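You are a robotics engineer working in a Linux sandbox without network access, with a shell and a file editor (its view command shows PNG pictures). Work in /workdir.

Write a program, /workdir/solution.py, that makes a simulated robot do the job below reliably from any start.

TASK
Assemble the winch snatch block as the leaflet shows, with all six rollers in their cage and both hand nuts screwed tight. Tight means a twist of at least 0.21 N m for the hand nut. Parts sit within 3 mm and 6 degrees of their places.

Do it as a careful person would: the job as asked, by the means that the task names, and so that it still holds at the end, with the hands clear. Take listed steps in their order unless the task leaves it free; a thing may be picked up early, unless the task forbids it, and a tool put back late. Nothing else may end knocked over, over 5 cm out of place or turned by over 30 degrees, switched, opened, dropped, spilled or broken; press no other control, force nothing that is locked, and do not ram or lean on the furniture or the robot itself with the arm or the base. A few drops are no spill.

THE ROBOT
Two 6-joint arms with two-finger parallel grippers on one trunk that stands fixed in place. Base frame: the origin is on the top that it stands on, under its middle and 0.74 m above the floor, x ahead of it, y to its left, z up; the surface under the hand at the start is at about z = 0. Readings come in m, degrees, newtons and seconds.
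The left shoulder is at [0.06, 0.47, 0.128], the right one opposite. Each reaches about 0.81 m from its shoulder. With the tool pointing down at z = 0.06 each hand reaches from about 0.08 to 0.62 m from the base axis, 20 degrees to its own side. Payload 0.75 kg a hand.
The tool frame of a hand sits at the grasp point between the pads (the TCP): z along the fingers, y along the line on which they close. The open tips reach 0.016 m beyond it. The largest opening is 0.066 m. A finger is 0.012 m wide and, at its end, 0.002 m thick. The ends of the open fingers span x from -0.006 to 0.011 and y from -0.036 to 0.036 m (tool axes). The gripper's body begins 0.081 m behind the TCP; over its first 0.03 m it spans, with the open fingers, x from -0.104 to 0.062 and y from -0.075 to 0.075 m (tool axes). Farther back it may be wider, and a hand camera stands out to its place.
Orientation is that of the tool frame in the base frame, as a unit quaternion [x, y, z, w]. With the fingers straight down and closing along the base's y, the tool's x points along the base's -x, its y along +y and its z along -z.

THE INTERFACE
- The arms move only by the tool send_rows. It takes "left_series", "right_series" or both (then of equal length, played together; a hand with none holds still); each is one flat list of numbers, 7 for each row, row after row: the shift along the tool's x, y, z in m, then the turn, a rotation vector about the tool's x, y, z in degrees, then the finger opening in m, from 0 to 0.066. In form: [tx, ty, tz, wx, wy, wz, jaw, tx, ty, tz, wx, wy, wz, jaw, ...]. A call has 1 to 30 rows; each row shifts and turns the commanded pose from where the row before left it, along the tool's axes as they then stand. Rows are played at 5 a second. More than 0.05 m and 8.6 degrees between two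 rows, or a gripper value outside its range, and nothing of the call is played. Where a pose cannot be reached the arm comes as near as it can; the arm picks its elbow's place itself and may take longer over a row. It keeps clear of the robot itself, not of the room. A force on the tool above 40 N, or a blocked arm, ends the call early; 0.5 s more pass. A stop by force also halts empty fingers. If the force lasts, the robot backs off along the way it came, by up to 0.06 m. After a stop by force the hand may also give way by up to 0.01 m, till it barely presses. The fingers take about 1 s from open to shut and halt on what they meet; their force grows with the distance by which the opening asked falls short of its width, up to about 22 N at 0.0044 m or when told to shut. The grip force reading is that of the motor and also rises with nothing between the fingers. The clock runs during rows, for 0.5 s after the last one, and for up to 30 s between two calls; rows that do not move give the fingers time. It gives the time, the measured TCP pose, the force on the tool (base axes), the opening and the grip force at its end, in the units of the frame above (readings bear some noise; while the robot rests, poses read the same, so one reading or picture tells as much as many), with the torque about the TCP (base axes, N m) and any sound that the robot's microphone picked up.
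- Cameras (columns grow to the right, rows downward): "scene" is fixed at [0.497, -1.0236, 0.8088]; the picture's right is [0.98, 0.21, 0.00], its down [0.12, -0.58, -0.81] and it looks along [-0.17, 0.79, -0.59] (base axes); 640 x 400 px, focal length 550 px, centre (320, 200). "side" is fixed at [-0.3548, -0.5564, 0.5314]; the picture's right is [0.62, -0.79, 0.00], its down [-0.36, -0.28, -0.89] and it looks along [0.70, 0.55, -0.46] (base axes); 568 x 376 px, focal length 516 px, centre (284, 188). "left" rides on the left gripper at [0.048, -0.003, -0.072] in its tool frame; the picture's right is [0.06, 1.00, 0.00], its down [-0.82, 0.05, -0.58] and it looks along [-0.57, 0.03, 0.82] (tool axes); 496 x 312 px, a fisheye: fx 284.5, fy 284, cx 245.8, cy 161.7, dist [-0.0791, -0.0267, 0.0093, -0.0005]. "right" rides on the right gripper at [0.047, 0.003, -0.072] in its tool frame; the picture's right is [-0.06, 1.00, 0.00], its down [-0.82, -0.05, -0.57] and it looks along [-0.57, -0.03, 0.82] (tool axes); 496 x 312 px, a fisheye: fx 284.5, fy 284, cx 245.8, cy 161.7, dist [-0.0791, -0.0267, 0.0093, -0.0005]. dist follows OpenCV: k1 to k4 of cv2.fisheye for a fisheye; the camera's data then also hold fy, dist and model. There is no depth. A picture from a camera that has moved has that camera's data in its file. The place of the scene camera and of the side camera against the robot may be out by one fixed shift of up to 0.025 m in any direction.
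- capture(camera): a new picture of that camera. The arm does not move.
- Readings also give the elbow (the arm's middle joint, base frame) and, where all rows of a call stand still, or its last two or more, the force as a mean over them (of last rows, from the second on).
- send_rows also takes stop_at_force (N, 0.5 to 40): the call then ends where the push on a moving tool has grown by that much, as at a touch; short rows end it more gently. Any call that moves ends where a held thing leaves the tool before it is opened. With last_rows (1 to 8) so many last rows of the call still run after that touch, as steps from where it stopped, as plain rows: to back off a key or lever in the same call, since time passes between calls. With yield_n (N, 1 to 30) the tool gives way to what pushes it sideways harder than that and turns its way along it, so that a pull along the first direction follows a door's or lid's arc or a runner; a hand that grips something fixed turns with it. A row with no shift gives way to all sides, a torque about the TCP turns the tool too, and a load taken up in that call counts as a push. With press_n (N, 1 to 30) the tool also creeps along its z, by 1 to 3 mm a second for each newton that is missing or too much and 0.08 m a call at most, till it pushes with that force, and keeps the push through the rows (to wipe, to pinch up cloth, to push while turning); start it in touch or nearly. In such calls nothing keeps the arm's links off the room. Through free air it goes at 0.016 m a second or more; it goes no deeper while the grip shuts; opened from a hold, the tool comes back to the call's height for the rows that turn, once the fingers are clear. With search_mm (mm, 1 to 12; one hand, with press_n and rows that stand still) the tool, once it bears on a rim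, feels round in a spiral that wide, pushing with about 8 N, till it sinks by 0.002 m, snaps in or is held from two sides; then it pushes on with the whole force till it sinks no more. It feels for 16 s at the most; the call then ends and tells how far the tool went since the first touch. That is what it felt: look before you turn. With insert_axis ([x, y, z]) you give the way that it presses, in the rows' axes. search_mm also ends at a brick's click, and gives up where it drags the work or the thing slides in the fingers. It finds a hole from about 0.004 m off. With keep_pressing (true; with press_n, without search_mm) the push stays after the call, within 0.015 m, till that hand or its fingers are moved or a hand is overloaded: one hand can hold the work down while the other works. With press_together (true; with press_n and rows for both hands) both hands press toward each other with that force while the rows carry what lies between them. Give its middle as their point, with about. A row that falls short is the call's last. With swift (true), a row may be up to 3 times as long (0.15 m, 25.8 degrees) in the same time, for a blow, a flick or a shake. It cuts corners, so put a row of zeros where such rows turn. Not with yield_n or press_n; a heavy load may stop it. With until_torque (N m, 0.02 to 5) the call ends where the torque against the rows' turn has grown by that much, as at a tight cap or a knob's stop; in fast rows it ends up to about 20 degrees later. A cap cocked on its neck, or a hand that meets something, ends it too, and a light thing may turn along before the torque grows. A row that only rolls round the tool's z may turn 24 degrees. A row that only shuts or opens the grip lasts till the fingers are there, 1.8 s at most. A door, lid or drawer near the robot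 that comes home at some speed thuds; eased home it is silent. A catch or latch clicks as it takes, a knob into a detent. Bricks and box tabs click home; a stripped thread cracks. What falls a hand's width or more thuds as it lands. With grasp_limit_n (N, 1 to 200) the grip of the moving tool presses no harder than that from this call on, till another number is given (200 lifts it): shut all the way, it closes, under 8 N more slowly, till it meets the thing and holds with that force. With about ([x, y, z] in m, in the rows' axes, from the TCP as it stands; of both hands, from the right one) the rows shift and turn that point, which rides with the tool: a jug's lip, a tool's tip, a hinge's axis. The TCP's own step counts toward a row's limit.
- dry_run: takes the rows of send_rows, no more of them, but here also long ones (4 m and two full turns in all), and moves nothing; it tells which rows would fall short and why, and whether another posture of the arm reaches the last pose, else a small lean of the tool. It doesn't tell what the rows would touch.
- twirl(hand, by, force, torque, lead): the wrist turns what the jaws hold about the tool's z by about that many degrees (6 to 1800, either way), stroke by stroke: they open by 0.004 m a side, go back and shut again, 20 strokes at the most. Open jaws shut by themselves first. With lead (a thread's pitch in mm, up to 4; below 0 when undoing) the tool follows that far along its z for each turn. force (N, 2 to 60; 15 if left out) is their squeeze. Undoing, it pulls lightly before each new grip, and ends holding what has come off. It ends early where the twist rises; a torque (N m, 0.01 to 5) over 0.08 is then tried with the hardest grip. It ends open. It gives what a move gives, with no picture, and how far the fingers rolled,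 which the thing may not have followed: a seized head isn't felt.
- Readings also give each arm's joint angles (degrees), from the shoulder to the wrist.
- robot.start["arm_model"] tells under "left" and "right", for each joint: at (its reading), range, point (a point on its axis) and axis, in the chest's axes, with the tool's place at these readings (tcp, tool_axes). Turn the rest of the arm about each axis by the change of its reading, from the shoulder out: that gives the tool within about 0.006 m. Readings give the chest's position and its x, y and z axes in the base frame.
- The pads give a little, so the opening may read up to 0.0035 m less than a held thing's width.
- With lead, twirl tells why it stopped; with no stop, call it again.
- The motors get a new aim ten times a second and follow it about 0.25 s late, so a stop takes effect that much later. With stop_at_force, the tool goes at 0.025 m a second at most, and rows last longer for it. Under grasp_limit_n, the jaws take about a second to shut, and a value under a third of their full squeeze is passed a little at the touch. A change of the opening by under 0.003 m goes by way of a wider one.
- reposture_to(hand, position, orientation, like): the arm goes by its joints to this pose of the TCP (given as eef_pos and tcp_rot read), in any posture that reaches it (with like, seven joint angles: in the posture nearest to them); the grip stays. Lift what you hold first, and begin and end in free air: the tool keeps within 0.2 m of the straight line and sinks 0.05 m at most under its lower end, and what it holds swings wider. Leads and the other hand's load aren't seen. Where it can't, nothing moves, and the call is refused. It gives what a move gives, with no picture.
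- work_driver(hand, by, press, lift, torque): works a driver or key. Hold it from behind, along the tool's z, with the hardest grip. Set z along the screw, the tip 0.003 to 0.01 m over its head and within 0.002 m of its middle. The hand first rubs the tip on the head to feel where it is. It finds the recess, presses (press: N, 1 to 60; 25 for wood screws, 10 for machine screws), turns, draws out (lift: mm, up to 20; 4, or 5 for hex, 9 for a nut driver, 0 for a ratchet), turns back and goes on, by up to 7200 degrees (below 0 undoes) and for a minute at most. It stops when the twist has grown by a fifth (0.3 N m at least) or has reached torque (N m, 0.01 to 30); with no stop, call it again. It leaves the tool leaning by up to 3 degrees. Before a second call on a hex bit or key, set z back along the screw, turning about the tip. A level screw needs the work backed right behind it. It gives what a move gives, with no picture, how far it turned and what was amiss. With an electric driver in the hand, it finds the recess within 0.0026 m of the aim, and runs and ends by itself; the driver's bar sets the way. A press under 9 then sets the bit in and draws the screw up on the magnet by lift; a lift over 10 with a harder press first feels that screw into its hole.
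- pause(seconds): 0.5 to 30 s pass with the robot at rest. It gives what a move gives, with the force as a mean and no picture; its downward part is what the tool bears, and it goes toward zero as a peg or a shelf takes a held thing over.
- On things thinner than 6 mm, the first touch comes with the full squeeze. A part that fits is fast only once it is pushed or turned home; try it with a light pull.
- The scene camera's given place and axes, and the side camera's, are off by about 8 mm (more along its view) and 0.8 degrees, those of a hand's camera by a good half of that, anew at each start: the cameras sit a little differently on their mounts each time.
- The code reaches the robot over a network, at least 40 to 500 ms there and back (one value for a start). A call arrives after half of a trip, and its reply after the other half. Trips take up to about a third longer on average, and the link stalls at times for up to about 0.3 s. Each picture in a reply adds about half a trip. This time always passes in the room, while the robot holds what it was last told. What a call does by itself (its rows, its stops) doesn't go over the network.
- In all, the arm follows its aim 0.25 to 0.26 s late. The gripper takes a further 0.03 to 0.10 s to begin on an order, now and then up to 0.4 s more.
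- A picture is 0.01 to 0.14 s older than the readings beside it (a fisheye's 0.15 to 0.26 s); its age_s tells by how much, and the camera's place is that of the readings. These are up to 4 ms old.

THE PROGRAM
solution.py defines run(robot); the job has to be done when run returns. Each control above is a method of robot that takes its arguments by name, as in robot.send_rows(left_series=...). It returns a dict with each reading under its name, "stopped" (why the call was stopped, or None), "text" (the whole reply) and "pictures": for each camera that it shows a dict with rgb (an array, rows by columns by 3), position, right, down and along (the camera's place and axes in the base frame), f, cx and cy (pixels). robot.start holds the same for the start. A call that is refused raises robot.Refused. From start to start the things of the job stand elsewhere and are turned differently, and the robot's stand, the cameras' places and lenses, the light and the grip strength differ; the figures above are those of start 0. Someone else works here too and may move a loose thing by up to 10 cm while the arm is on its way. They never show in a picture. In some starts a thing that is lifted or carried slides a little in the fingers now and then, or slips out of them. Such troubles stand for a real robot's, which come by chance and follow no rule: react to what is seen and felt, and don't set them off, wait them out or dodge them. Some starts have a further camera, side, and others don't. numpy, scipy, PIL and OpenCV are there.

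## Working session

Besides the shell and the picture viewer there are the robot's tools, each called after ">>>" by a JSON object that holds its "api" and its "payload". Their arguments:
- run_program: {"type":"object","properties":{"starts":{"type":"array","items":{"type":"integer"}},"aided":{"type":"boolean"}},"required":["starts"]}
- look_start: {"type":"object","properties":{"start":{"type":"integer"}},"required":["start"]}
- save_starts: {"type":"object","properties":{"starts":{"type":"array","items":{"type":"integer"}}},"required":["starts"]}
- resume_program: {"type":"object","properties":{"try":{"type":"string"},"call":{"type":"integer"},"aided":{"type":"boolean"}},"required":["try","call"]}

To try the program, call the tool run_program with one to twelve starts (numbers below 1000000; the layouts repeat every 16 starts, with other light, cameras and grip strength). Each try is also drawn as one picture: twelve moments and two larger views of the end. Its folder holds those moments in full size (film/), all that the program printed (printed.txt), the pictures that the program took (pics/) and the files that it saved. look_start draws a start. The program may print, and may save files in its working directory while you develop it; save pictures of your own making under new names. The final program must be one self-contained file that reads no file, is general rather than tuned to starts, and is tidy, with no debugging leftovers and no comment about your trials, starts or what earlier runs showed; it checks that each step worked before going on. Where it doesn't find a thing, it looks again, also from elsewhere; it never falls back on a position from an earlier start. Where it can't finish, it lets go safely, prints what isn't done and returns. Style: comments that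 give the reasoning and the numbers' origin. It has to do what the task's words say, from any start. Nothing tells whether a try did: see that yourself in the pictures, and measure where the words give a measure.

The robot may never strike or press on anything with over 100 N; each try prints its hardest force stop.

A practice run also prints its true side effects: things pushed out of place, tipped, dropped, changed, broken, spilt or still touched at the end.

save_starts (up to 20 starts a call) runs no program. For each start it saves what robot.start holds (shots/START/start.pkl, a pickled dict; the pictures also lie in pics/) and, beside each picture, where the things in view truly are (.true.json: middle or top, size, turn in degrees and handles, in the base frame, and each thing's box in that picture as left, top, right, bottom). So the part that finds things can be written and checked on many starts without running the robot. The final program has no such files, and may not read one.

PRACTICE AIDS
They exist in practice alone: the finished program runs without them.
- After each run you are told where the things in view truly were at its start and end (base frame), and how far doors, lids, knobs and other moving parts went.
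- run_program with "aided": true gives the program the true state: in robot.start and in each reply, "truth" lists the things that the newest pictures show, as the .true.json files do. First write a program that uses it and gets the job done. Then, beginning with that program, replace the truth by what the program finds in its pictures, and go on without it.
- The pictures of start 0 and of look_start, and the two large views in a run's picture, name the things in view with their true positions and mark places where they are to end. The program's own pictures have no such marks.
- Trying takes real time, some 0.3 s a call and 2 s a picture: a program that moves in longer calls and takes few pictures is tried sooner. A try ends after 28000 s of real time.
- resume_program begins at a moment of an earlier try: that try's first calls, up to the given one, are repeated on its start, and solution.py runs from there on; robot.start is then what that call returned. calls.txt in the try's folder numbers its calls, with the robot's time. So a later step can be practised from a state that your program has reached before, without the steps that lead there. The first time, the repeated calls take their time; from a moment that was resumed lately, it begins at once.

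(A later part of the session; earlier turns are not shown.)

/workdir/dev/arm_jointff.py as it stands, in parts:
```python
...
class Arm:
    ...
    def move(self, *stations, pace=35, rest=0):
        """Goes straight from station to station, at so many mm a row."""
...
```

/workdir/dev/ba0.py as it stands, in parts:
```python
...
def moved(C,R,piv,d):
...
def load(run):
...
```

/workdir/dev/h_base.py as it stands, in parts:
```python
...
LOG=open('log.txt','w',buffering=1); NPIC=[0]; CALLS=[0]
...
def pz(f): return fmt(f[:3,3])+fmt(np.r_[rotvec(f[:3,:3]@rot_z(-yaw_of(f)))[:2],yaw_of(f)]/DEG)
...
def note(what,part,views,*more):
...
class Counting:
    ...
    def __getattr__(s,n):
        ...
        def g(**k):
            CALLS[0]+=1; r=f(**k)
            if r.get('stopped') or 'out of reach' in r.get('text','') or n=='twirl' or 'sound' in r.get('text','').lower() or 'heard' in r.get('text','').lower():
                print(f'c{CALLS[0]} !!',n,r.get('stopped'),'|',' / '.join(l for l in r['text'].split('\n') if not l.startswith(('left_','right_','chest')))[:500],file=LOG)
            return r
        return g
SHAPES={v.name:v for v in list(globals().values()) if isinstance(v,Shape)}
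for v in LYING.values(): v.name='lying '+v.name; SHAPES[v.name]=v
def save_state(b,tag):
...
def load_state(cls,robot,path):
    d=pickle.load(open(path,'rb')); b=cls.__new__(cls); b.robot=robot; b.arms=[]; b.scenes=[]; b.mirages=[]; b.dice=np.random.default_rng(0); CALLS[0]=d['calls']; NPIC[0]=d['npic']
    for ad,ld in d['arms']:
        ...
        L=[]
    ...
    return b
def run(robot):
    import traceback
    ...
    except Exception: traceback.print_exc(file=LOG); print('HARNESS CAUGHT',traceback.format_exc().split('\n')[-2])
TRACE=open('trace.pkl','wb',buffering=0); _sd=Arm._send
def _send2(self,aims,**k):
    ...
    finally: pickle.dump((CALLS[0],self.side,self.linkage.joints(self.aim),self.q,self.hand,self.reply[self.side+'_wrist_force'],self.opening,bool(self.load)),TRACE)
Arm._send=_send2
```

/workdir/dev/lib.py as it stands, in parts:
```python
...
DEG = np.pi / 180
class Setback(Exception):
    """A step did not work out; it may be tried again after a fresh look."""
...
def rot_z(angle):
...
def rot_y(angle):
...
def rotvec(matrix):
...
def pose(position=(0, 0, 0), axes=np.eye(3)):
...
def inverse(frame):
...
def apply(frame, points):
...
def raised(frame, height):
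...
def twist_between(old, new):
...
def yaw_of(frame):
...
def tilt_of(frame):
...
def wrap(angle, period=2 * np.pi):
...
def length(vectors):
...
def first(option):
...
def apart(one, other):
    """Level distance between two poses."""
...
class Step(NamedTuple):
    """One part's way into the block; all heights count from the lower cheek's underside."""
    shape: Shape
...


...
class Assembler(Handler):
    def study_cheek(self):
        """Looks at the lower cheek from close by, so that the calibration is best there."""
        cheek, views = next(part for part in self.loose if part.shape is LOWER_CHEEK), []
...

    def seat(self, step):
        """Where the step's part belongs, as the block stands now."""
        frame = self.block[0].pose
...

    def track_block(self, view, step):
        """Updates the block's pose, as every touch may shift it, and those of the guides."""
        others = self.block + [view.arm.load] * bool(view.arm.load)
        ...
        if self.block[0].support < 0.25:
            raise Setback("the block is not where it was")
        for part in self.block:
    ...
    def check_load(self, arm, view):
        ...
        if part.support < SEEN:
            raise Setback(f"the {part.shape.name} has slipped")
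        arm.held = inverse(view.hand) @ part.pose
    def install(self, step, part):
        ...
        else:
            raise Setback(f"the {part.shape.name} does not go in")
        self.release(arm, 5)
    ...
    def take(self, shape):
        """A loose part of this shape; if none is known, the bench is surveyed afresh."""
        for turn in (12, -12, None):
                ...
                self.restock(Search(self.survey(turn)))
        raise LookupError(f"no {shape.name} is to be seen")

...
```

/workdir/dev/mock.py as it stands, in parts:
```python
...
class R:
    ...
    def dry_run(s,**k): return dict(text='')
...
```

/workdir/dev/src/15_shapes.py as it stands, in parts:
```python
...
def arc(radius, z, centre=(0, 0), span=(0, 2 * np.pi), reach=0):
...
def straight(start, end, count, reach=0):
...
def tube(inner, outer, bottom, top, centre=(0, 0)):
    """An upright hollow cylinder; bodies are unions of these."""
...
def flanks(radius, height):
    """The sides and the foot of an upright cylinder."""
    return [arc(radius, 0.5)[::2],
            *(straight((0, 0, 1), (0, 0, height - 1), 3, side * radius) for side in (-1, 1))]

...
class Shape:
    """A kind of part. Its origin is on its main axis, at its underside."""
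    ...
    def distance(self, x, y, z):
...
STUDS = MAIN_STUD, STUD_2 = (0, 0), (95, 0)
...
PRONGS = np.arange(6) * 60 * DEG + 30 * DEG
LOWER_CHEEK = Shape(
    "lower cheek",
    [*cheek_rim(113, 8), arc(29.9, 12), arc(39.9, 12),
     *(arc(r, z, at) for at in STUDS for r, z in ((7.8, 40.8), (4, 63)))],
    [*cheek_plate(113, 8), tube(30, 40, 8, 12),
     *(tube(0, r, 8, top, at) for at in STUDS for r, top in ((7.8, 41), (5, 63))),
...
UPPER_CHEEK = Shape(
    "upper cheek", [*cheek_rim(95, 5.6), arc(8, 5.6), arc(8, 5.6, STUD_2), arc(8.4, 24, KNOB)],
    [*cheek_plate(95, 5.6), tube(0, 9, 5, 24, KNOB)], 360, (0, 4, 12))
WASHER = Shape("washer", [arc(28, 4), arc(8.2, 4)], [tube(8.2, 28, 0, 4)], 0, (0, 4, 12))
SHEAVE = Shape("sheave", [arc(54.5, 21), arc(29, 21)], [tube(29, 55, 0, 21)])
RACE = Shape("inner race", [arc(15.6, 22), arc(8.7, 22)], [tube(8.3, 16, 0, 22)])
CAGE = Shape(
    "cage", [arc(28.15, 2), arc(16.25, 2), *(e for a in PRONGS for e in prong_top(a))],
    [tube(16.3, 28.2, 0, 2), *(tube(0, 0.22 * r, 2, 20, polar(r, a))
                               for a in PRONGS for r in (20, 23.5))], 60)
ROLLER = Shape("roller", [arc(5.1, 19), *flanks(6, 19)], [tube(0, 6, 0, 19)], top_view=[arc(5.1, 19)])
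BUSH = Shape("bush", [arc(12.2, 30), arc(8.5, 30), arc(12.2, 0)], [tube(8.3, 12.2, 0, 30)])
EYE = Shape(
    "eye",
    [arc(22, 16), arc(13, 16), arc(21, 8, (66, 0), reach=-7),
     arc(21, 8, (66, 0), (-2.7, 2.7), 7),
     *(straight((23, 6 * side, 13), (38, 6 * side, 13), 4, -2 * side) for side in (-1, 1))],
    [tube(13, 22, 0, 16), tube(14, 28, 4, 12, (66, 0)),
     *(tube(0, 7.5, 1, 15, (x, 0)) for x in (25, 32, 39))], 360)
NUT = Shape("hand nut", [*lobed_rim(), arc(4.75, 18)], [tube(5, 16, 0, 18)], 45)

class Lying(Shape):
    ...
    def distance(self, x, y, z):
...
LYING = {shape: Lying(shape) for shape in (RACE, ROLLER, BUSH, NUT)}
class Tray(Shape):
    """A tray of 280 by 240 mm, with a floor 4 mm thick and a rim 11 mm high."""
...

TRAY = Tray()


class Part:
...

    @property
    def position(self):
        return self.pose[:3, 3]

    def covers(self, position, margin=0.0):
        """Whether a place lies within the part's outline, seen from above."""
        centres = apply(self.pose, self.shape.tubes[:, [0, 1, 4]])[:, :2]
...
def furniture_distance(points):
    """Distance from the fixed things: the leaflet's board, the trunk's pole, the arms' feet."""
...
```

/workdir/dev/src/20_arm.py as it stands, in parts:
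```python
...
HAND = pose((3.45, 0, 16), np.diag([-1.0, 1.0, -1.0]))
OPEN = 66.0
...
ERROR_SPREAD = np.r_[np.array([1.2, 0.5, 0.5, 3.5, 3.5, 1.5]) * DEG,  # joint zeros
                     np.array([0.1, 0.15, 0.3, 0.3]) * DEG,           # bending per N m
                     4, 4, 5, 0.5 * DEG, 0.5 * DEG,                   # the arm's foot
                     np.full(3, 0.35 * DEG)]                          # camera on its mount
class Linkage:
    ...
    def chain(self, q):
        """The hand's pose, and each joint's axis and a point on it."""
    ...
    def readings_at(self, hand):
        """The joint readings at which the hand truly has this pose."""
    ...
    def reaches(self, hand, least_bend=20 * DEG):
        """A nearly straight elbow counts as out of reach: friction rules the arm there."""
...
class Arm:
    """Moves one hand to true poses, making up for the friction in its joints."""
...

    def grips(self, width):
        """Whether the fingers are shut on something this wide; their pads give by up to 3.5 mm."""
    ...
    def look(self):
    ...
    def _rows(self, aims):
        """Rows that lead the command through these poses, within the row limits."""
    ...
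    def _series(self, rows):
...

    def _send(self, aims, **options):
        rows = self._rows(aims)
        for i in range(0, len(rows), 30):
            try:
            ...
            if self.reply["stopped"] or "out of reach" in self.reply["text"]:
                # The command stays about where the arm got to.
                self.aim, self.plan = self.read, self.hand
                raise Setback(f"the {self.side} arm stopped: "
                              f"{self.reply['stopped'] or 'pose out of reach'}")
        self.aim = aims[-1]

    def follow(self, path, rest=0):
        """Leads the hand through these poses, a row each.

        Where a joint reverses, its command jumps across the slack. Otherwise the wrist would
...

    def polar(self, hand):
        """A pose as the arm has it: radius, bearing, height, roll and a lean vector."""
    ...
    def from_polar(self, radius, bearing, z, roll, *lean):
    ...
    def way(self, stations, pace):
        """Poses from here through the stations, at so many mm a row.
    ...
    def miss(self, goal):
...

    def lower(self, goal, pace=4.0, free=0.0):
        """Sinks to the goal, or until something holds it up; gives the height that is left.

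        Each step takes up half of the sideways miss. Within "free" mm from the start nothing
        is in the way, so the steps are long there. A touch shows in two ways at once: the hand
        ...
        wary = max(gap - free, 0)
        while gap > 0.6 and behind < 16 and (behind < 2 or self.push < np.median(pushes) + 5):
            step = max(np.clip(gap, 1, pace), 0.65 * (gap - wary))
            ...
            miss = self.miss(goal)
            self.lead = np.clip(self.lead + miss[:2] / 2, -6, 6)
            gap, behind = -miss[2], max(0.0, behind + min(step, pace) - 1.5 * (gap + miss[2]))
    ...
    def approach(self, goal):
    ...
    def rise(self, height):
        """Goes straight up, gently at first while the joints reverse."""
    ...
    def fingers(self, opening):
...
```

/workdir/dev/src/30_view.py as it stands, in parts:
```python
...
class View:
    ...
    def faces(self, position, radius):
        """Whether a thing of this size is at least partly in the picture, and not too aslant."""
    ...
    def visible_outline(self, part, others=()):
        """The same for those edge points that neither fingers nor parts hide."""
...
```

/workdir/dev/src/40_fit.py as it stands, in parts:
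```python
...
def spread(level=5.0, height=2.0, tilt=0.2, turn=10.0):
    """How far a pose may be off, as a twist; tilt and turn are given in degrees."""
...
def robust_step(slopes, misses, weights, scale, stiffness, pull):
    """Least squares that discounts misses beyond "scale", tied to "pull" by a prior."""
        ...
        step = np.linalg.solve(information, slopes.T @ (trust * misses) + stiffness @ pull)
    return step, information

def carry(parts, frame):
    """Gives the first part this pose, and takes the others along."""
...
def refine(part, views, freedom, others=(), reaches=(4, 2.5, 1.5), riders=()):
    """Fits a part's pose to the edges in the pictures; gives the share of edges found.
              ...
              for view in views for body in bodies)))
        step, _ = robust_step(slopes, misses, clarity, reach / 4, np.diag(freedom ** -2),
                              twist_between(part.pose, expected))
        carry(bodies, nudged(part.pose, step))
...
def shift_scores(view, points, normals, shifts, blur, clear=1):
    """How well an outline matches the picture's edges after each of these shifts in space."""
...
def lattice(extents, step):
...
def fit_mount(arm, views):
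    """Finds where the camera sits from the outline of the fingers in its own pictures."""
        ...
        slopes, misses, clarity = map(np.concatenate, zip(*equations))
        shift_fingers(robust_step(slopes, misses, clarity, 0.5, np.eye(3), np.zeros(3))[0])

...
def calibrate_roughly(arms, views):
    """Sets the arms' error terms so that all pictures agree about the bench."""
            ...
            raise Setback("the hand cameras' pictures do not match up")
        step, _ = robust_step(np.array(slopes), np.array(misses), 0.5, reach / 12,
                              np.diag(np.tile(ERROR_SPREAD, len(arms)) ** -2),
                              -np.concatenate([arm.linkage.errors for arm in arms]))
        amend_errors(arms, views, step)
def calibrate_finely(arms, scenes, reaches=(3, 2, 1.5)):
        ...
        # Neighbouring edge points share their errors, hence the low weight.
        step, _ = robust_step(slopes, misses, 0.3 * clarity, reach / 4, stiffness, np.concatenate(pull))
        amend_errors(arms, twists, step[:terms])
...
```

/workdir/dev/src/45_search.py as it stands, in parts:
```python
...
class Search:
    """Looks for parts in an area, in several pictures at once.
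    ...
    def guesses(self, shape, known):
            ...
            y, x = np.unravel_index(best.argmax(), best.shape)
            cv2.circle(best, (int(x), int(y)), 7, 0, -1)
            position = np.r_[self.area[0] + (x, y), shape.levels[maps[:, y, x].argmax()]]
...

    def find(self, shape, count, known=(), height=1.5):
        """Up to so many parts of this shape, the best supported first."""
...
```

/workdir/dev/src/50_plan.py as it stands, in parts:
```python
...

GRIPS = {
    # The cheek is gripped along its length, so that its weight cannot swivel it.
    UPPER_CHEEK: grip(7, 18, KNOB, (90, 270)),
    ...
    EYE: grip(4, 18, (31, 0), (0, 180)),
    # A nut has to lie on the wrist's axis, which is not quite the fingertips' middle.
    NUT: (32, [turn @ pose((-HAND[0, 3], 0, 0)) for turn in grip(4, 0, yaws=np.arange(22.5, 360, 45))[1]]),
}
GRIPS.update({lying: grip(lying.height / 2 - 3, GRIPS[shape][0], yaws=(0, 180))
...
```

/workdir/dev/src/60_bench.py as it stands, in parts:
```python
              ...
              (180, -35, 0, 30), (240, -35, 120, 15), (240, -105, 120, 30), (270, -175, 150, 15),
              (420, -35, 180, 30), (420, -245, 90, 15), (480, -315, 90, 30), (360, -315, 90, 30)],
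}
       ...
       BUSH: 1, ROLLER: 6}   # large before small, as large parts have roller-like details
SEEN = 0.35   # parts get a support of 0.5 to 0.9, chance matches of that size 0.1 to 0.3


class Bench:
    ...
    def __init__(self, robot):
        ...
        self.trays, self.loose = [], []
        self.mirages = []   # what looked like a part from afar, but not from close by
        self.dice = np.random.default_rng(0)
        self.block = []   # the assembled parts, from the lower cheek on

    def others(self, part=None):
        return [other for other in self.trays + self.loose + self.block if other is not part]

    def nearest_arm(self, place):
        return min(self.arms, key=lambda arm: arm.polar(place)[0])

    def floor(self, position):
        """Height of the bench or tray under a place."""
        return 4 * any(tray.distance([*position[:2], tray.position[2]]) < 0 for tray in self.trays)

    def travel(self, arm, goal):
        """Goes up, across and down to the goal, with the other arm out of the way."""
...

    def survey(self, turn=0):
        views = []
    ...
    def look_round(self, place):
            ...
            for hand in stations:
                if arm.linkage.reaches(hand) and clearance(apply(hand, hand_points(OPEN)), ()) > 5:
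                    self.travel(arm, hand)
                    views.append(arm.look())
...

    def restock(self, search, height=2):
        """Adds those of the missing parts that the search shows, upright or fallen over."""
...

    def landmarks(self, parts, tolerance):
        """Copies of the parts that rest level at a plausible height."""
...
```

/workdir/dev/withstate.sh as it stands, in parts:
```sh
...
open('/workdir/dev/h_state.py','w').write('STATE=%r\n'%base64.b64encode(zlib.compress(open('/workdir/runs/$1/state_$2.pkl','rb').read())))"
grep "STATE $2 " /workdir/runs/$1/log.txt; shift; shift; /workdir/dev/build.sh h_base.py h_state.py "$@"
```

```bash
cd /workdir; cat > /tmp/a.py <<'E'
from sub import sub
sub('src/15_shapes.py',
("""BUSH = Shape("bush", [arc(12.2, 30), arc(8.5, 30), arc(12.2, 0)], [tube(8.3, 12.2, 0, 30)])""",
"""BUSH = Shape("bush", [arc(12.2, 30), arc(8.5, 30), *flanks(12.2, 30)], [tube(8.3, 12.2, 0, 30)],
             top_view=[arc(12.2, 30), arc(8.5, 30), arc(12.2, 0)])"""),
("""    return [arc(radius, 0.5)[::2],
            *(straight((0, 0, 1), (0, 0, height - 1), 3, side * radius) for side in (-1, 1))]""",
"""    return [arc(radius, 0.5)[::2], *(straight((0, 0, 1), (0, 0, height - 1), height // 5, side * radius)
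                                     for side in (-1, 1))]"""),
("arc(4.75, 18)]","arc(4.9, 18)]"),
("""TRAY = Tray()
""","""TRAY = Tray()
HOLDERS = [(-105, y, 0) for y in range(-90, 91, 36)]   # the roller tray's six empty sockets
"""))
sub('src/20_arm.py',
("""                # The command stays about where the arm got to.
""","""                # After a stop the robot takes the measured pose for its command.
"""),
('''    def polar(self, hand):''','''    def admits(self, path):
        """Whether the robot finds that this path keeps the arm clear of its own body."""
        hands = path[::-max(4, len(path) // 15)][::-1]
        aims = [self.aim] + [self.linkage.chain(self.linkage.readings_at(hand))[0] for hand in hands]
        moves = [HAND @ inverse(old) @ new @ inverse(HAND) for old, new in zip(aims, aims[1:])]
        rows = [[*move[:3, 3] / 1000, *rotvec(move[:3, :3]) / DEG, self.jaw / 1000] for move in moves]
        try:
            return "robot's body" not in self.robot.dry_run(**self._series(rows))["text"]
        except self.robot.Refused:   # too long a way for a dry run; the move itself will tell
            return True

    def roll(self, angle, **options):
        """Turns the wrist alone, anticlockwise as seen from above."""
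        count = 1 + int(abs(angle) / (23.5 * DEG))
        self._play([[0, 0, 0, 0, 0, -angle / count / DEG, self.jaw / 1000]] * count, **options)
        turn = inverse(HAND) @ pose(axes=rot_z(-angle)) @ HAND
        self.aim, self.plan = self.aim @ turn, self.plan @ turn

    def polar(self, hand):'''),
("""    def _send(self, aims, **options):
        rows = self._rows(aims)
        for i""","""    def _play(self, rows, **options):
        for i"""),
("""'pose out of reach'}")
        self.aim = aims[-1]
""","""'pose out of reach'}")

    def _send(self, aims):
        self._play(self._rows(aims))
        self.aim = aims[-1]
"""),
("def lower(self, goal, pace=4.0, free=0.0):","def lower(self, goal, pace=4.0, free=0.0, steering=0.5):"),
("""        Each step takes up half of the sideways miss. Within""","""        Each step takes up a share of the sideways miss. Within"""),
("""(behind < 2 or self.push < np.median(pushes) + 5):""","""self.push < np.median(pushes) + (12 if behind < 2 else 5):"""),
("self.lead + miss[:2] / 2,","self.lead + steering * miss[:2],"),
('''    def grips(self, width):''','''    @property
    def twist(self):
        """The torque in N m that resists a clockwise turn, the wrist's friction included."""
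        return self.reply[self.side + "_torque"][2]

    def grips(self, width):'''),
)
sub('src/40_fit.py',("""        step, _ = robust_step(slopes, misses, clarity, reach / 4, np.diag(freedom ** -2),
                              twist""","""        step = robust_step(slopes, misses, clarity, reach / 4, np.diag(freedom ** -2),
                           twist"""),("    return step, information","    return step"),("np.eye(3), np.zeros(3))[0])","np.eye(3), np.zeros(3)))"),
("""        step, _ = robust_step(np.array(slopes), np.array(misses), 0.5, reach / 12,
                              np.diag(np.tile(ERROR_SPREAD, len(arms)) ** -2),
                              -np""","""        step = robust_step(np.array(slopes), np.array(misses), 0.5, reach / 12,
                           np.diag(np.tile(ERROR_SPREAD, len(arms)) ** -2),
                           -np"""),("step, _ = robust_step(slopes, misses, 0.3","step = robust_step(slopes, misses, 0.3"))
s=open('/workdir/dev/src/45_search.py').read(); i=s.index('    def find(self')
s=s[:i]+'''    def find(self, shape, count, known=(), height=1.5, doubts=()):
        """Up to so many parts of this shape, the best supported first.

        Each of the doubts is a place where a match is less to be believed.
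        """
        candidates, found, fallen = [], [], shape is not shape.upright
        for guess in itertools.islice(self.guesses(shape, known), 2 * count + (10 if fallen else 3)):
            part = Part(shape, guess)
            views = [view for view in self.views if view.faces(part.position, shape.radius)]
            if not views:
                continue
            refine(part, views, spread(3, height), known)
            part.evidence -= 0.1 * sum(length((place - part.position)[:2]) < 8 for place in doubts)
            if fallen:
                # A lying part mirrors the bench and has a faint outline, but it glints: its
                # novelty is 40 or more, where that of a stain or a rim is about 10.
                novelty = np.median([view.novelty(part) for view in views])
                part.evidence += min((novelty - 20) / 150, 0.2)
            candidates.append(part)
        for part in sorted(candidates, key=lambda part: -part.evidence):
            if not any(other.covers(part.position, 4) for other in found):
                found.append(part)
        return found[:count]
'''
s=s.replace("cv2.circle(best, (int(x), int(y)), 7, 0, -1)","cv2.circle(best, (int(x), int(y)), max(8, int(shape.tubes[0, 3] / 2)), 0, -1)")
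open('/workdir/dev/src/45_search.py','w').write(s)
sub('src/50_plan.py',("""    # A nut has to lie on the wrist's axis, which is not quite the fingertips' middle.
    NUT: (32, [turn @ pose((-HAND[0, 3], 0, 0)) for turn in grip(4, 0, yaws=np.arange(22.5, 360, 45))[1]]),
""","""    NUT: turning_grip(3, 30, range(0, 360, 45)),
"""),("""GRIPS = {
""",'''def turning_grip(z, width, yaws):
    """The same with the part on the wrist's axis, which is not quite the fingertips' middle."""
    return width, [hold @ pose((-HAND[0, 3], 0, 0)) for hold in grip(z, width, yaws=yaws)[1]]


GRIPS = {
'''))
sub('src/60_bench.py',
("(420, -35, 180, 30), (420, -245, 90, 15), (480, -315, 90, 30), (360, -315, 90, 30)],","(420, -35, 180, 30), (590, -255, 170, 30), (420, -245, 90, 15), (480, -315, 90, 30),\n              (360, -315, 90, 30)],"),
("""        self.mirages = []   # what looked like a part from afar, but not from close by
        self.dice = np.random.default_rng(0)
        self.block = []   # the assembled parts, from the lower cheek on
""","""        self.block = []      # the assembled parts, from the lower cheek on
        self.scenes = []     # the pictures and parts that the calibration rests on
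        self.doubts = []     # places where something has only looked like a part
        self.setbacks = 0    # in the task at hand
        self.dice = np.random.default_rng(0)

    def whim(self):
        \"\"\"A random cost that grows with each setback, so that no attempt just repeats the last.\"\"\"
        return self.dice.uniform(0, 3 * min(self.setbacks, 3))
"""))
s=open('/workdir/dev/src/60_bench.py').read()
i,j=s.index('    def travel(self'),s.index('    def survey(self')
s=s[:i]+'''    def route(self, arm, goal):
        """A path up, across and down to the goal, and whether it is known to be clear."""
        up, over = (raised(hand, max(0, TRAVEL - hand[2, 3])) for hand in (arm.plan, goal))
        # If the camera's bracket would brush something, the hand turns at mid-reach instead.
        detour = [arm.from_polar(380, np.clip(bearing, -55 * DEG, 55 * DEG), z + 20, roll)
                  for _, bearing, z, roll, *_ in map(arm.polar, (up, over))]
        for stations in ([up, over], [up, *detour, over]):
            path = arm.way([*stations, goal], 25 if arm.load else 35)
            room = min(clearance(apply(hand, hand_points(OPEN)), ()) for hand in path[2:-2] or path)
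            if room > 0 and arm.admits(path):
                return path, True
        return path, False

    def travel(self, arm, goal):
        """Takes the hand to the goal, with the other arm out of the way."""
        for other in self.arms:
            if other is not arm and abs(other.polar(other.hand)[1]) > 8 * DEG:
                self.park(other)
        arm.lead = np.zeros(2)
        arm.follow(self.route(arm, goal)[0], rest=2)

    def park(self, arm):
        arm.follow(self.route(arm, arm.from_polar(300, 0, 200, 0))[0])

    def allowed(self, arm, hand):
        """Whether the robot would let the hand go to this pose."""
        return arm.admits(self.route(arm, hand)[0])

'''+s[j:]
i,j=s.index('    def restock(self'),s.index('    def landmarks(self')
s=s[:i]+'''    def restock(self, search, height=2, least=SEEN):
        """Adds those of the missing parts that the search shows, upright or fallen over."""
        sockets = [apply(pose(tray.position, rot_z(wrap(yaw_of(tray.pose), np.pi))), place)
                   for tray in self.trays for place in HOLDERS]
        for shape in (*KIT, *LYING.values()):
            known = self.loose + self.block
            missing = KIT[shape.upright] - sum(part.shape.upright is shape.upright for part in known)
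            if missing:
                found = search.find(shape, missing, known, height, self.doubts + sockets)
                self.loose += [part for part in found if part.evidence > least]
                for part in found:
                    note("found", part, [], part.evidence)

    def take_stock(self):
        """Calibrates both arms on a survey, and finds the trays and the parts in it."""
        views = self.survey(self.whim())
        for arm in self.arms:
            fit_mount(arm, [view for view in views if view.arm is arm])
        calibrate_roughly(self.arms, views)
        # The parts that are found serve to calibrate better, which makes a second search surer.
        for height in (6, 2):
            search = Search(views)
            self.trays, self.loose = search.find(TRAY, 2, height=height), []
            self.restock(search, height)
            self.scenes = [(views, self.landmarks(self.loose, 1.5 * height))]
            if len(self.scenes[0][1]) < 5:
                raise Setback("too few parts are to be seen")
            calibrate_finely(self.arms, self.scenes)
        if self.loose[0].shape is not LOWER_CHEEK:
            raise Setback("the lower cheek is not to be seen")
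        self.block = [self.loose.pop(0)]

'''+s[j:]
s=s.replace("""                if arm.linkage.reaches(hand) and clearance(apply(hand, hand_points(OPEN)), ()) > 5:
""","""                room = clearance(apply(hand, hand_points(OPEN)), ())
                if arm.linkage.reaches(hand) and room > 5 and self.allowed(arm, hand):
""")
open('/workdir/dev/src/60_bench.py','w').write(s)
E
./py /tmp/a.py
cat > dev/src/70_handle.py <<'E'
# ----------------------------------------------------------------------- handling parts

# How far the hand can lean over the bench, towards its camera and away from it.
STEEPEST = np.array([-50, 34]) * DEG
# A leaning hand reaches 3.7 mm farther for each degree.
FERRY_LEANS = np.array([0, -12, 12, -24, 24, 34]) * DEG


def locate(parts, view, others, extent, height=0):
    """Shifts parts, as one, to where the picture shows them best."""
    points, _, normals = map(np.concatenate, zip(*(view.visible_outline(p, others) for p in parts)))
    if len(points):
        shifts = lattice((extent, extent, height), 0.7)
        scores = shift_scores(view, points, normals, shifts, 1.5, view.clear)
        carry(parts, pose(shifts[scores.argmax()]) @ parts[0].pose)


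def turns(period):
    """A full circle of turns in steps of this period; with none, in steps of 15 degrees."""
    return [pose(axes=rot_z(a)) for a in np.arange(0, 2 * np.pi - 1e-6, period or 15 * DEG)]


class Grip(NamedTuple):
    cost: float
    arm: Arm
    hold: np.ndarray   # the hand's pose in the part's frame
    opening: float     # of the fingers on their way in


class Handler(Bench):
    """Picks parts up and sets them down."""

    def __init__(self, robot):
        super().__init__(robot)
        self.handled = None   # the loose part that a setback would leave in an unknown place

    def best_allowed(self, arm, options):
        """The cheapest of these (cost, hand pose, ...) that the robot allows, if any."""
        usable = sorted((option for option in options if option[0] < np.inf), key=first)
        return next((option for option in usable if self.allowed(arm, option[1])), None)

    def first_allowed(self, part, grips):
        return next((grip for grip in grips if self.allowed(grip.arm, part.pose @ grip.hold)), None)

    def grips(self, part, arms, leans=(0,)):
        """The grips that there is room for, best first."""
        width, holds = GRIPS[part.shape]
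        lowest, result = self.floor(part.position) + 0.3 - part.position[2], []
        for arm, hold, lean in itertools.product(arms, holds, leans):
            # A bore that lies beyond the fingertips is seen too much aslant to be aimed well.
            drawback = max(0, inverse(hold)[0, 3]) / 5 + self.whim()
            hold = hold @ pose((0, 0, 2), rot_y(lean)) @ pose((0, 0, -2))
            hold[2, 3] = max(hold[2, 3], lowest + 5 * abs(np.sin(lean)))
            for play in (14, 7):
                opening = min(width + play, OPEN)
                cost = rating(arm, part.pose @ hold, (width, opening), self.others(part))
                result.append(Grip(cost + 7 / play + drawback, arm, hold, opening))
        return sorted((grip for grip in result if grip.cost < np.inf), key=first)

    def placings(self, arm, part, hold, place):
        """The hand poses that bring a part to a place, in any of its like turns, with their costs."""
        hands = [place @ turn @ hold for turn in turns(part.shape.period)]
        opening = GRIPS[part.shape][0] + 5
        return [(rating(arm, raised(hand, 4), (opening,), self.others(part)) + self.whim(), hand)
                for hand in hands]

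    def close_on(self, arm, part, hand, width):
        """Lowers the open fingers round a part and shuts them."""
        opening = arm.jaw
        if arm.lower(hand) > 2.5:
            raise Setback(f"the fingers met something on their way round the {part.shape.name}")
        arm.fingers(0)
        if not arm.grips(width):
            arm.fingers(opening)
            self.doubts.append(part.position)
            raise Setback(f"the fingers did not close on the {part.shape.name}")

    def pick(self, part, grip):
        _, arm, hold, opening = grip
        note("pick", part, [], arm.side, grip.cost, arm.polar(part.pose @ hold)[0], tilt_of(hold) / DEG)
        self.handled, others = part, self.others(part)

        def sight(extent):
            view = arm.look()
            locate([part], view, others, extent)
            refine(part, [view], spread(3, 0.7, 1.5 if part.shape is EYE else 0.2), others)
            note("sighted", part, [view], view.novelty(part))
            if part.support < (SEEN if part.shape is part.shape.upright else FAINT):
                self.doubts.append(part.position)
                raise Setback(f"the {part.shape.name} is not where it was")

        # One picture shows the whole part, and a second shows it from just above.
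        arm.jaw = OPEN
        self.travel(arm, raised(part.pose @ hold, 45 + min(part.shape.radius, 60)))
        sight(5)
        arm.approach(raised(part.pose @ hold, min(part.shape.height - hold[2, 3] + 8, 22)))
        sight(2.5)
        arm.fingers(opening)
        self.close_on(arm, part, part.pose @ hold, GRIPS[part.shape][0])
        held = inverse(arm.hand) @ part.pose
        # The fingers have centred the part between them.
        arm.load, arm.held = part, pose((0, -apply(held, hold[:3, 3])[1], 0)) @ held
        note("closed", None, [], pz(arm.held), arm.opening)
        arm.rise(25)

    def release(self, arm, play=8):
        part = arm.load
        part.pose, arm.load = arm.hand @ arm.held, None
        arm.fingers(GRIPS[part.shape][0] + play)
        arm.rise(45)

    def free_places(self, part, taker, obstacles):
        """Random poses on the bare bench with room for the part, and their cost; best first."""
        spots = self.dice.uniform((100, -440, 0), (500, 440, 0), (6000, 3))
        grip_point = GRIPS[part.shape][1][0][:2, 3] * bool(part.shape.period)
        places = np.array([pose(spot, rot_z(self.dice.uniform(0, 2 * np.pi))) for spot in spots])
        places = places @ pose((*-grip_point, 0))
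        room = np.inf
        for x, y, _, radius, *_ in part.shape.tubes:
            centres = (places @ (x, y, 2, 1))[:, :3]
            nearest = np.min([other.distance(centres + (0, 0, other.position[2]))
                              for other in obstacles], axis=0)
            room = np.minimum(room, np.minimum(nearest, furniture_distance(centres) - 20) - radius)
        reach = length((spots - taker.linkage.shoulder)[:, :2])
        costs = ((reach - 400) / 100) ** 4 + 60 / np.clip(room, 1, 40)
        return [(costs[i], places[i]) for i in np.argsort(costs) if room[i] > 8]

    def set_down(self, arm, taker, reserved=()):
        """Stands the held part on the bench, where the taking arm can get at it."""
        part, hold = arm.load, inverse(arm.held)
        # A part that was picked up lying stays some degrees aslant, and rocks upright when let go.
        lean = np.arctan2(-hold[2, 0], hold[2, 2])
        hold = hold @ pose(axes=rot_y(np.clip(lean, *STEEPEST) - lean))
        hold[2, 3] = max(hold[2, 3], 0)
        openings, obstacles = (GRIPS[part.shape][0] + 8,), [*self.others(part), *reserved]
        options = ((cost + rating(arm, place @ hold, openings, obstacles), place @ hold)
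                   for cost, place in self.free_places(part, taker, obstacles))
        best = self.best_allowed(arm, itertools.islice((o for o in options if o[0] < np.inf), 40))
        if not best:
            raise Setback(f"there is no room to set the {part.shape.name} down")
        self.travel(arm, raised(best[1], 45))
        left = arm.lower(raised(best[1], -8), pace=3, free=30)
        self.release(arm)
        note("setdown", part, [], left - 8)
        part.pose = pose((*part.position[:2], 0), rot_z(yaw_of(part.pose)))

    def relocate(self, part, taker, reserved=()):
        """Stands a part upright in a handier place; the taking arm does so itself if it can."""
        fallen = part.shape is not part.shape.upright
        # A lying part is taken with the hand leaning one way and stood up with it leaning the other.
        for leans, arms in itertools.product((STEEPEST[1:], STEEPEST[:1]) if fallen else [FERRY_LEANS],
                                             ([taker], self.arms)):
            grip = self.first_allowed(part, self.grips(part, arms, leans))
            if grip:
                break
        else:
            raise Setback(f"there is no way to grip the {part.shape.name}")
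        self.pick(part, grip)
        if fallen:
            ends = (grip.arm.held @ turn @ part.shape.tipped for turn in turns(np.pi))
            grip.arm.held, part.shape = min(ends, key=tilt_of), part.shape.upright
        self.set_down(grip.arm, taker, reserved)

    def through_grips(self, part, place, leans):
        """The grips that serve both for picking the part up and at the place, best first."""
        result, placing = [], {}
        for grip in self.grips(part, self.arms, leans):
            # Grips that differ only by a turn of the part into itself place it alike.
            kind = (grip.arm, *inverse(grip.hold)[:3, 2:].round(1).flat)
            if kind not in placing:
                placing[kind] = min(map(first, self.placings(grip.arm, part, grip.hold, place)))
            result.append(grip._replace(cost=grip.cost + placing[kind]))
        return sorted((grip for grip in result if grip.cost < np.inf), key=first)

    def fetch(self, part, place, leans):
        """Picks the part up with a hand that can bring it to the place, and gives that arm.

        If no hand can do both with ease, or the part has fallen over, it is relocated first.
        """
        for bearable in (20, 28, 36, np.inf):
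            if part.shape is part.shape.upright:
                grips = self.through_grips(part, place, leans)
                grip = self.first_allowed(part, [grip for grip in grips if grip.cost < bearable])
                if grip:
                    self.pick(part, grip)
                    return grip.arm
            self.relocate(part, self.nearest_arm(place))
        raise Setback(f"no hand can bring the {part.shape.name} to its place")
E
cat > dev/src/80_build.py <<'E'
# ------------------------------------------------------------------------- the assembly

class Step(NamedTuple):
    """One part's way into the block; all heights count from the lower cheek's underside."""
    shape: Shape
    seat: tuple           # where it comes to rest
    gate: float           # the height at which the fit becomes close
    tips: float = 0       # the fingertips stay above this; the part falls the rest of the way
    guides: tuple = ()    # the parts, loose themselves, that it has to be centred on


STUD_TOP = 63
THREAD_START = 52   # a nut slides freely over a stud's tip down to here
NUT_HOME = 43       # and bears on the upper cheek here,
PITCH = 1.5         # six turns later
# The wrist's friction makes up 0.05 N m of a reading, so this is about 0.32 N m on the nut:
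# half as much again as is asked for. From 0.45 N m on, the nut prises the fingers apart.
TIGHT = 0.37
STEPS = [
    Step(WASHER, (0, 0, 8), 41, 13),
    Step(SHEAVE, (0, 0, 12), 17),
    Step(RACE, (0, 0, 12), 41),
    Step(CAGE, (0, 0, 12), 34, 34, (RACE, SHEAVE)),
    *(Step(ROLLER, tuple(polar(22.4, a, 14)), 34, 35, (RACE, SHEAVE, CAGE)) for a in PRONGS - 30 * DEG),
    Step(WASHER, (0, 0, 34), 41, 34),
    Step(BUSH, (*STUD_2, 8), 41),
    Step(EYE, (*STUD_2, 8), 38, 22, (BUSH,)),
    Step(UPPER_CHEEK, (0, 0, 38), 43),
    *(Step(NUT, (*stud, THREAD_START), STUD_TOP) for stud in STUDS),
]


class Assembler(Handler):

    # ---- keeping track of the block

    def study_cheek(self):
        """Looks at the lower cheek from close by, so that the calibration is best there."""
        cheek, views = self.block[0], []
        arm = self.nearest_arm(cheek.pose)
        radius, bearing = arm.polar(cheek.pose @ pose((30, 0, 0)))[:2]
        for roll, height in ((-120, 85), (-40, 110), (40, 85), (120, 110)):
            hand = arm.from_polar(min(radius, 530), bearing, height, roll * DEG)
            if rating(arm, hand, (OPEN,), ()) < np.inf and self.allowed(arm, hand):
                self.travel(arm, hand)
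                views.append(arm.look())
                self.track_block(views[-1])
        self.scenes.append((views, [cheek]))
        calibrate_finely(self.arms, self.scenes)
        note("cheek", cheek, views)

    def seat(self, step):
        """Where the step's part belongs, as the block stands now."""
        frame = self.block[0].pose
        guides = [part for part in self.block if part.shape in step.guides]
        if step.shape is ROLLER:
            frame = pose(frame[:3, 3], rot_z(yaw_of(guides[-1].pose)))
        stud = apply(frame, (*(STUD_2 if step.shape is EYE else MAIN_STUD), 0))
        shift = np.mean([part.position - stud for part in guides] or [np.zeros(3)], axis=0)
        return pose(shift * (1, 1, 0)) @ frame @ pose(step.seat)

    def in_block(self, part):
        """A part's pose in the lower cheek's frame."""
        return inverse(self.block[0].pose) @ part.pose

    def track_block(self, view, guides=(), newcomer=None):
        """Updates the block's pose, as every touch may shift it, and those of the guides."""
        others = self.block + [newcomer] * bool(newcomer)
        locate(self.block, view, others, 3)
        refine(self.block[0], [view], spread(2, 0.05, 0.02, 2), others, riders=self.block[1:])
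        note("block", others, [view])
        if self.block[0].support < FAINT:
            raise Setback("the block is not where it was")
        for part in self.block:
            if part.shape in guides:
                refine(part, [view], spread(0.3, 0.02, 0.02, 3), others, (3, 1.5))
                note("guide", None, [], part.shape.name, part.support, pz(self.in_block(part)))

    def find_block(self):
        """Seeks the block as a whole, first round its last place and then all over the bench."""
        seats = [(LOWER_CHEEK, (0, 0, 0))] + [step[:2] for step in STEPS[:len(self.block) - 1]]
        whole = Shape("block", [shape.edges + (*seat, 0, 0, 0, 0) for shape, seat in seats],
                      [row + (x, y, 0, 0, z, z) for shape, (x, y, z) in seats for row in shape.tubes],
                      360, (0,))
        for search in (lambda: self.look_round(self.block[0].pose), lambda: Search(self.survey())):
            for found in search().find(whole, 1, self.loose, 0.3):
                note("refound", None, [], found.support, pz(found.pose))
                if found.support > 0.3:
                    carry(self.block, found.pose)
                    self.block[0].support = found.support
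                    return
        raise Setback("the block is not to be seen")

    # ---- putting a part in

    def check_load(self, arm, view, knocked):
        """Measures how the part lies in the fingers; a knock may have tilted or raised it."""
        part = arm.load
        part.pose = view.hand @ arm.held
        slid = copy.copy(part)
        refine(part, [view], spread(1, 2, 3, 3) if knocked else spread(1, 0.3, 0.3, 3),
               self.block, (6, 3, 2))
        locate([slid], view, self.block, 3, 12)
        refine(slid, [view], spread(3, 4, 4, 5), self.block, (6, 4, 3, 2))
        slide = twist_between(view.hand @ arm.held, slid.pose)
        note("held", part, [view], arm.opening, slid.support, twist_between(arm.held, inverse(view.hand) @ slid.pose) / (1, 1, 1, DEG, DEG, DEG))
        far = length(slide[:3]) > 4.5 or length(slide[3:5]) > 6 * DEG
        if arm.opening < 3 or part.support < max(FAINT, 0.7 * slid.support * far):
            raise Setback(f"the {part.shape.name} has slipped")
        arm.held = inverse(view.hand) @ part.pose

    def clear_seat(self, step, part):
        """Moves aside what stands where the part will go; the eye juts out over the bench."""
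        placed = Part(step.shape, self.seat(step))
        for other in self.loose:
            if other is not part and any(placed.covers(apply(other.pose, (x, y, 0)), radius + 3)
                                         for x, y, _, radius, *_ in other.shape.tubes):
                self.relocate(other, self.nearest_arm(placed.pose), [placed])

    def install(self, step):
        part = self.take(step.shape)
        self.clear_seat(step, part)
        leans = np.array([0, -12, 12] if step.shape in (RACE, ROLLER, BUSH, EYE) else [0]) * DEG
        arm = self.fetch(part, raised(self.seat(step), 10), leans)
        hold = inverse(arm.held)
        # The part is let go at this height; where it can, it is pressed 1 mm onto its seat.
        end = max(step.seat[2] - 1, step.tips + 5 * np.sin(tilt_of(hold)) - hold[2, 3])
        place = raised(self.seat(step), end - step.seat[2])
        best = self.best_allowed(arm, self.placings(arm, part, hold, place))
        if not best:
            raise Setback(f"there is no room to put the {part.shape.name} in")
        arm.held = inverse(best[1]) @ place

        def hand_at(height):
            return raised(self.seat(step), height - step.seat[2]) @ inverse(arm.held)

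        def sight(knocked=False):
            view = arm.look()
            self.check_load(arm, view, knocked)
            self.track_block(view, step.guides, part)

        self.travel(arm, hand_at(STUD_TOP + 30))
        arm.approach(hand_at(STUD_TOP + 9))
        if step.gate < STUD_TOP:
            sight()
            arm.lower(hand_at(step.gate + 10), pace=8)
        # The arm is too soft sideways to slide a part that bears on an edge, so it lifts it and
        # tries again: after a new picture, and from the third time on a little aside as well.
        for attempt in range(7):
            sight(knocked=attempt > 0)
            aside = pose(polar(0.7 * (attempt > 1), attempt * 2.4))
            if arm.lower(aside @ hand_at(step.gate - 5), pace=3) < 2:
                arm.lower(aside @ hand_at(end), steering=0.15)
            note("SHORT", None, [], part.shape.name, attempt, (arm.hand @ arm.held)[2, 3] - self.block[0].position[2], end)
            if -arm.miss(hand_at(end))[2] < 3:
                break
            arm.rise(10)
        else:
            raise Setback(f"the {part.shape.name} does not go in")
        self.release(arm, 5)
        arm.jaw = OPEN
        arm.rise(10)
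        self.confirm(arm, step, part)

    def confirm(self, arm, step, part):
        """Checks that the part has reached its seat, rather than stuck on the way there."""
        views, seen_from = [], arm.polar(arm.plan)
        for turn in np.array([0, 50, -50, 100, -100]) * DEG:
            hand = arm.from_polar(*seen_from[:2], TRAVEL, wrap(seen_from[3] + turn))
            if turn:
                if rating(arm, raised(hand, -30), (OPEN,), ()) == np.inf or not self.allowed(arm, hand):
                    continue
                self.travel(arm, hand)
            views.append(arm.look())
            part.pose = self.seat(step)
            self.track_block(views[-1], step.guides, part)
            trials = [Part(part.shape, self.seat(step) @ pose((0, 0, height), rot_z(yaw * DEG)))
                      for height in np.arange(0, step.gate - step.seat[2] + 3, 3)
                      for yaw in ((0, -4, 4) if part.shape is EYE else (0,))]
            for trial in trials:
                refine(trial, views, spread(0.7, 1, 1, 5), self.block)
            best = max(trials, key=lambda trial: trial.support)
            seated = max((trial for trial in trials if self.in_block(trial)[2, 3] < step.seat[2] + 2.2),
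                         key=lambda trial: trial.support, default=Part(part.shape, part.pose))
            note("SEATED", [seated] + self.block, views, pz(self.in_block(seated)), "best", best.support, self.in_block(best)[2, 3])
            if seated.support > max(0.25, 0.75 * best.support):
                self.loose.remove(part)
                self.block.append(seated)
                return
        if best.support > SEEN:   # it is taken out again from where it has stuck
            part.pose, part.evidence, self.handled = best.pose, 1.0, None
        raise Setback(f"the {part.shape.name} has not reached its seat")

    # ---- turning a part that is in

    def sight_seated(self, arm, part, freedom):
        view = arm.look()
        self.track_block(view)
        if refine(part, [view], freedom, self.block, (6, 3, 1.5)) < FAINT:
            raise Setback(f"the {part.shape.name} is not to be seen in the block")
        note("turning", part, [view], pz(self.in_block(part)))

    def align_eye(self):
        """Centres the eye's shank between the pins, which leave it some 5 degrees either way."""
        eye = self.block[-1]
        arm = self.nearest_arm(eye.pose)
        width, holds = turning_grip(8, 44, (0, 180, -30, 30, 150, 210))
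        for _ in range(4):
            askew = yaw_of(self.in_block(eye))
            if abs(askew) < 2.5 * DEG:
                return
            hands = [pose(eye.position, rot_z(yaw_of(eye.pose))) @ hold for hold in holds]
            best = self.best_allowed(arm, ((rating(arm, hand, (width, width + 12), self.others(eye))
                                            + i // 2 + self.whim(), hand) for i, hand in enumerate(hands)))
            if not best:
                break
            arm.jaw = width + 12
            self.travel(arm, raised(best[1], 60))
            arm.approach(raised(best[1], 20))
            self.close_on(arm, eye, best[1], width)
            arm.roll(-askew)
            arm.fingers(width + 12)
            arm.rise(60)
            eye.pose = eye.pose @ pose(axes=rot_z(-askew / 2))
            self.sight_seated(arm, eye, spread(0.7, 0.5, 1, 5))
        raise Setback("the eye stays askew")

    def strokes(self, arm, nut):
        """The longest run of grips round a nut that there is room for, in clockwise order."""
        width, holds = GRIPS[NUT]
        hands = sorted((raised(nut.pose @ hold, 2) for hold in holds), key=lambda h: -arm.polar(h)[3])

        def has_room(hand):
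            return (abs(arm.polar(hand)[3]) < 160 * DEG
                    and clearance(apply(hand, hand_points(width + 14)), ()) > 3)

        runs = [list(run) for fits, run in itertools.groupby(hands, has_room) if fits]
        return max(runs, key=len, default=[])

    def tighten(self):
        """Screws the newest nut down stroke by stroke, measuring its height before each."""
        nut, width = self.block[-1], GRIPS[NUT][0]
        arm = self.nearest_arm(nut.pose)
        for stroke in range(60):
            hands = self.strokes(arm, nut)
            if len(hands) < 2:
                raise Setback("there is no room to turn the hand nut")
            arm.jaw = width + 14
            if stroke:
                arm.roll(arm.polar(hands[0])[3] - arm.polar(arm.plan)[3])
            else:
                self.travel(arm, raised(hands[0], 35))
                arm.approach(raised(hands[0], 18))
            hold, expected = inverse(nut.pose) @ hands[0], self.in_block(nut)[2, 3]
            self.sight_seated(arm, nut, spread(0.1, 1, 0.02, 10))
            # A quick turn into the stop would prise the fingers off and shove the block, so
            # the last 0.8 mm are left to slow steps.
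            free = (min(expected, self.in_block(nut)[2, 3]) - NUT_HOME - 0.8) / PITCH * 2 * np.pi
            sweep = (len(hands) - 1) * NUT.period
            self.close_on(arm, nut, nut.pose @ hold, width)
            start, quick = arm.q[5], np.clip(free, 0, sweep)
            try:
                arm.roll(-quick, until_torque=0.3)
                tight = self.feel_home(arm, sweep - quick)
            finally:
                angle = arm.q[5] - start
                nut.pose = nut.pose @ pose((0, 0, -PITCH * angle / (2 * np.pi)), rot_z(-angle))
            arm.fingers(width + 14)
            arm.rise(18)
            if tight:
                self.sight_seated(arm, nut, spread(0.1, 1, 0.02, 10))
                if self.in_block(nut)[2, 3] > NUT_HOME + 2:
                    raise Setback("the hand nut binds above the upper cheek")
                return
        raise Setback("the hand nut does not run down")

    def feel_home(self, arm, sweep):
        """Turns the gripped nut on in small steps; tells whether it became tight in this sweep.

        Once the nut bears, the twist grows by 0.012 N m a degree. If a weak grip begins to give
        way before the full twist, 0.3 N m as read still leaves the nut over what is asked for.
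        """
        twist, narrowest = 0.0, arm.opening
        while sweep > 0:
            step = np.clip((TIGHT - twist) / 0.025, 1.5, 12) * DEG
            arm.roll(-step)
            sweep, narrowest = sweep - step, min(narrowest, arm.opening)
            # A single reading is noisy by 0.03 N m, so two in a row have to agree.
            held, twist = min(twist, arm.twist), arm.twist
            note("twist", None, [], arm.q[5] / DEG, twist, arm.opening)
            if held > (0.3 if arm.opening > narrowest + 0.6 else TIGHT):
                return True
            if arm.opening > narrowest + 1.2:
                break
        return False

    # ---- the whole job

    def take(self, shape):
        """A loose part of this shape; if none is known, the bench is surveyed afresh."""
        if not any(part.shape.upright is shape for part in self.loose):
            self.restock(Search(self.survey(self.dice.uniform(-12, 12))), least=SEEN - 0.015 * self.setbacks)
        parts = [part for part in self.loose if part.shape.upright is shape]
        if not parts:
            raise Setback(f"no {shape.name} is to be seen")
        return max(parts, key=lambda part: part.evidence)

    def free_hands(self):
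        """Lifts both hands clear, and stands on the bench what they still carry."""
        for arm in self.arms:
            if arm.load:
                arm.load.pose = arm.hand @ arm.held
                arm.fingers(0)
                if arm.opening < 3:
                    arm.load = None
            if not arm.load and not arm.jaw:
                arm.fingers(arm.opening + 8)
            if arm.hand[2, 3] < TRAVEL - 10:
                arm.rise(TRAVEL - arm.hand[2, 3])
            if arm.load:
                self.set_down(arm, self.nearest_arm(self.block[0].pose))
            arm.jaw = OPEN

    def recover(self):
        """After a setback, looks afresh for whatever may have moved."""
        self.free_hands()
        if self.block and self.block[0].support < FAINT:
            self.find_block()
        if self.handled in self.loose:
            self.loose.remove(self.handled)
            self.restock(self.look_round(self.handled.pose))

    def persist(self, task):
        """Does a task, with up to seven more attempts after setbacks."""
        for self.setbacks in itertools.count():
            try:
                if self.setbacks:
                    self.recover()
                return task()
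            except Setback as setback:
                note("SETBACK", None, [], setback)
                if self.setbacks == 7:
                    raise

    def tasks(self):
        """The job's tasks, each with the words for it."""
        yield "find the parts", self.take_stock
        yield "measure the lower cheek", self.study_cheek
        for step in STEPS:
            yield f"put in the {step.shape.name}", functools.partial(self.install, step)
            if step.shape is EYE:
                yield "centre the eye", self.align_eye
            if step.shape is NUT:
                yield "tighten the hand nut", self.tighten

    def withdraw(self):
        self.handled, self.block = None, self.block[:1]
        self.free_hands()
        for arm in self.arms:
            self.park(arm)


def run(robot):
    assembler = Assembler(robot)
    tasks = list(assembler.tasks())
    try:
        while tasks:
            assembler.persist(tasks[0][1])
            tasks.pop(0)
        print("The snatch block is assembled, and both hand nuts are tight.")
    except Setback as setback:
        print(f"Stopped, as {setback}. Not done: {', '.join(map(first, tasks))}.")
    try:
        assembler.persist(assembler.withdraw)
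    except Setback as setback:
        print(f"The hands could not be withdrawn, as {setback}.")
E
cat > /tmp/a.py <<'E'
from sub import sub
sub('src/60_bench.py',("""of that size 0.1 to 0.3
""","""of that size 0.1 to 0.3
FAINT = 0.2   # glare or shade can bring a part that is known to be there down to about 0.28
"""))
sub('src/80_build.py',("self.handled, self.block = None, self.block[:1]","self.handled = None"))
sub('h_base.py',("b.mirages=[];","b.doubts=[]; b.setbacks=0; b.handled=None;"),("_sd=Arm._send","_sd=Arm._play"),("Arm._send=_send2","Arm._play=_send2"),
("def run(robot):","real_run=run\ndef run(robot):"),
("            CALLS[0]+=1; r=f(**k)\n","""            CALLS[0]+=1; r=f(**k)
            if n=='dry_run':
                if "body" in r['text']: print(f'c{CALLS[0]} dry',r['text'][:120],file=LOG)
                return r
            if n=='capture' and 'truth' in r: pickle.dump(r['truth'],open(f'truth{NPIC[0]:03d}.pkl','wb'))
"""))
E
./py /tmp/a.py
cat > dev/h_asm.py <<'E'
_ps=Assembler.persist; NT=[0]
def _persist(self,task):
    _ps(self,task); save_state(self,'stock' if not NT[0] else f't{NT[0]}'); NT[0]+=1
Assembler.persist=_persist
def main(robot):
    pickle.dump(robot.start,open('start.pkl','wb'))
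    real_run(Counting(robot))
E
dev/build.sh h_base.py h_asm.py; grep -c dry_run runs/019_start3/calls.txt; sed -n '758,768p' runs/019_start3/calls.txt | cut -c1-100
```

```text
5
758 1118.0 s send_rows
759 1118.3 s capture
760 1118.6 s dry_run
761 1118.7 s dry_run
762 1118.9 s dry_run
763 1119.0 s dry_run
764 1119.2 s dry_run
765 1123.3 s send_rows
766 1127.4 s send_rows
767 1127.8 s capture
768 1129.5 s send_rows
```

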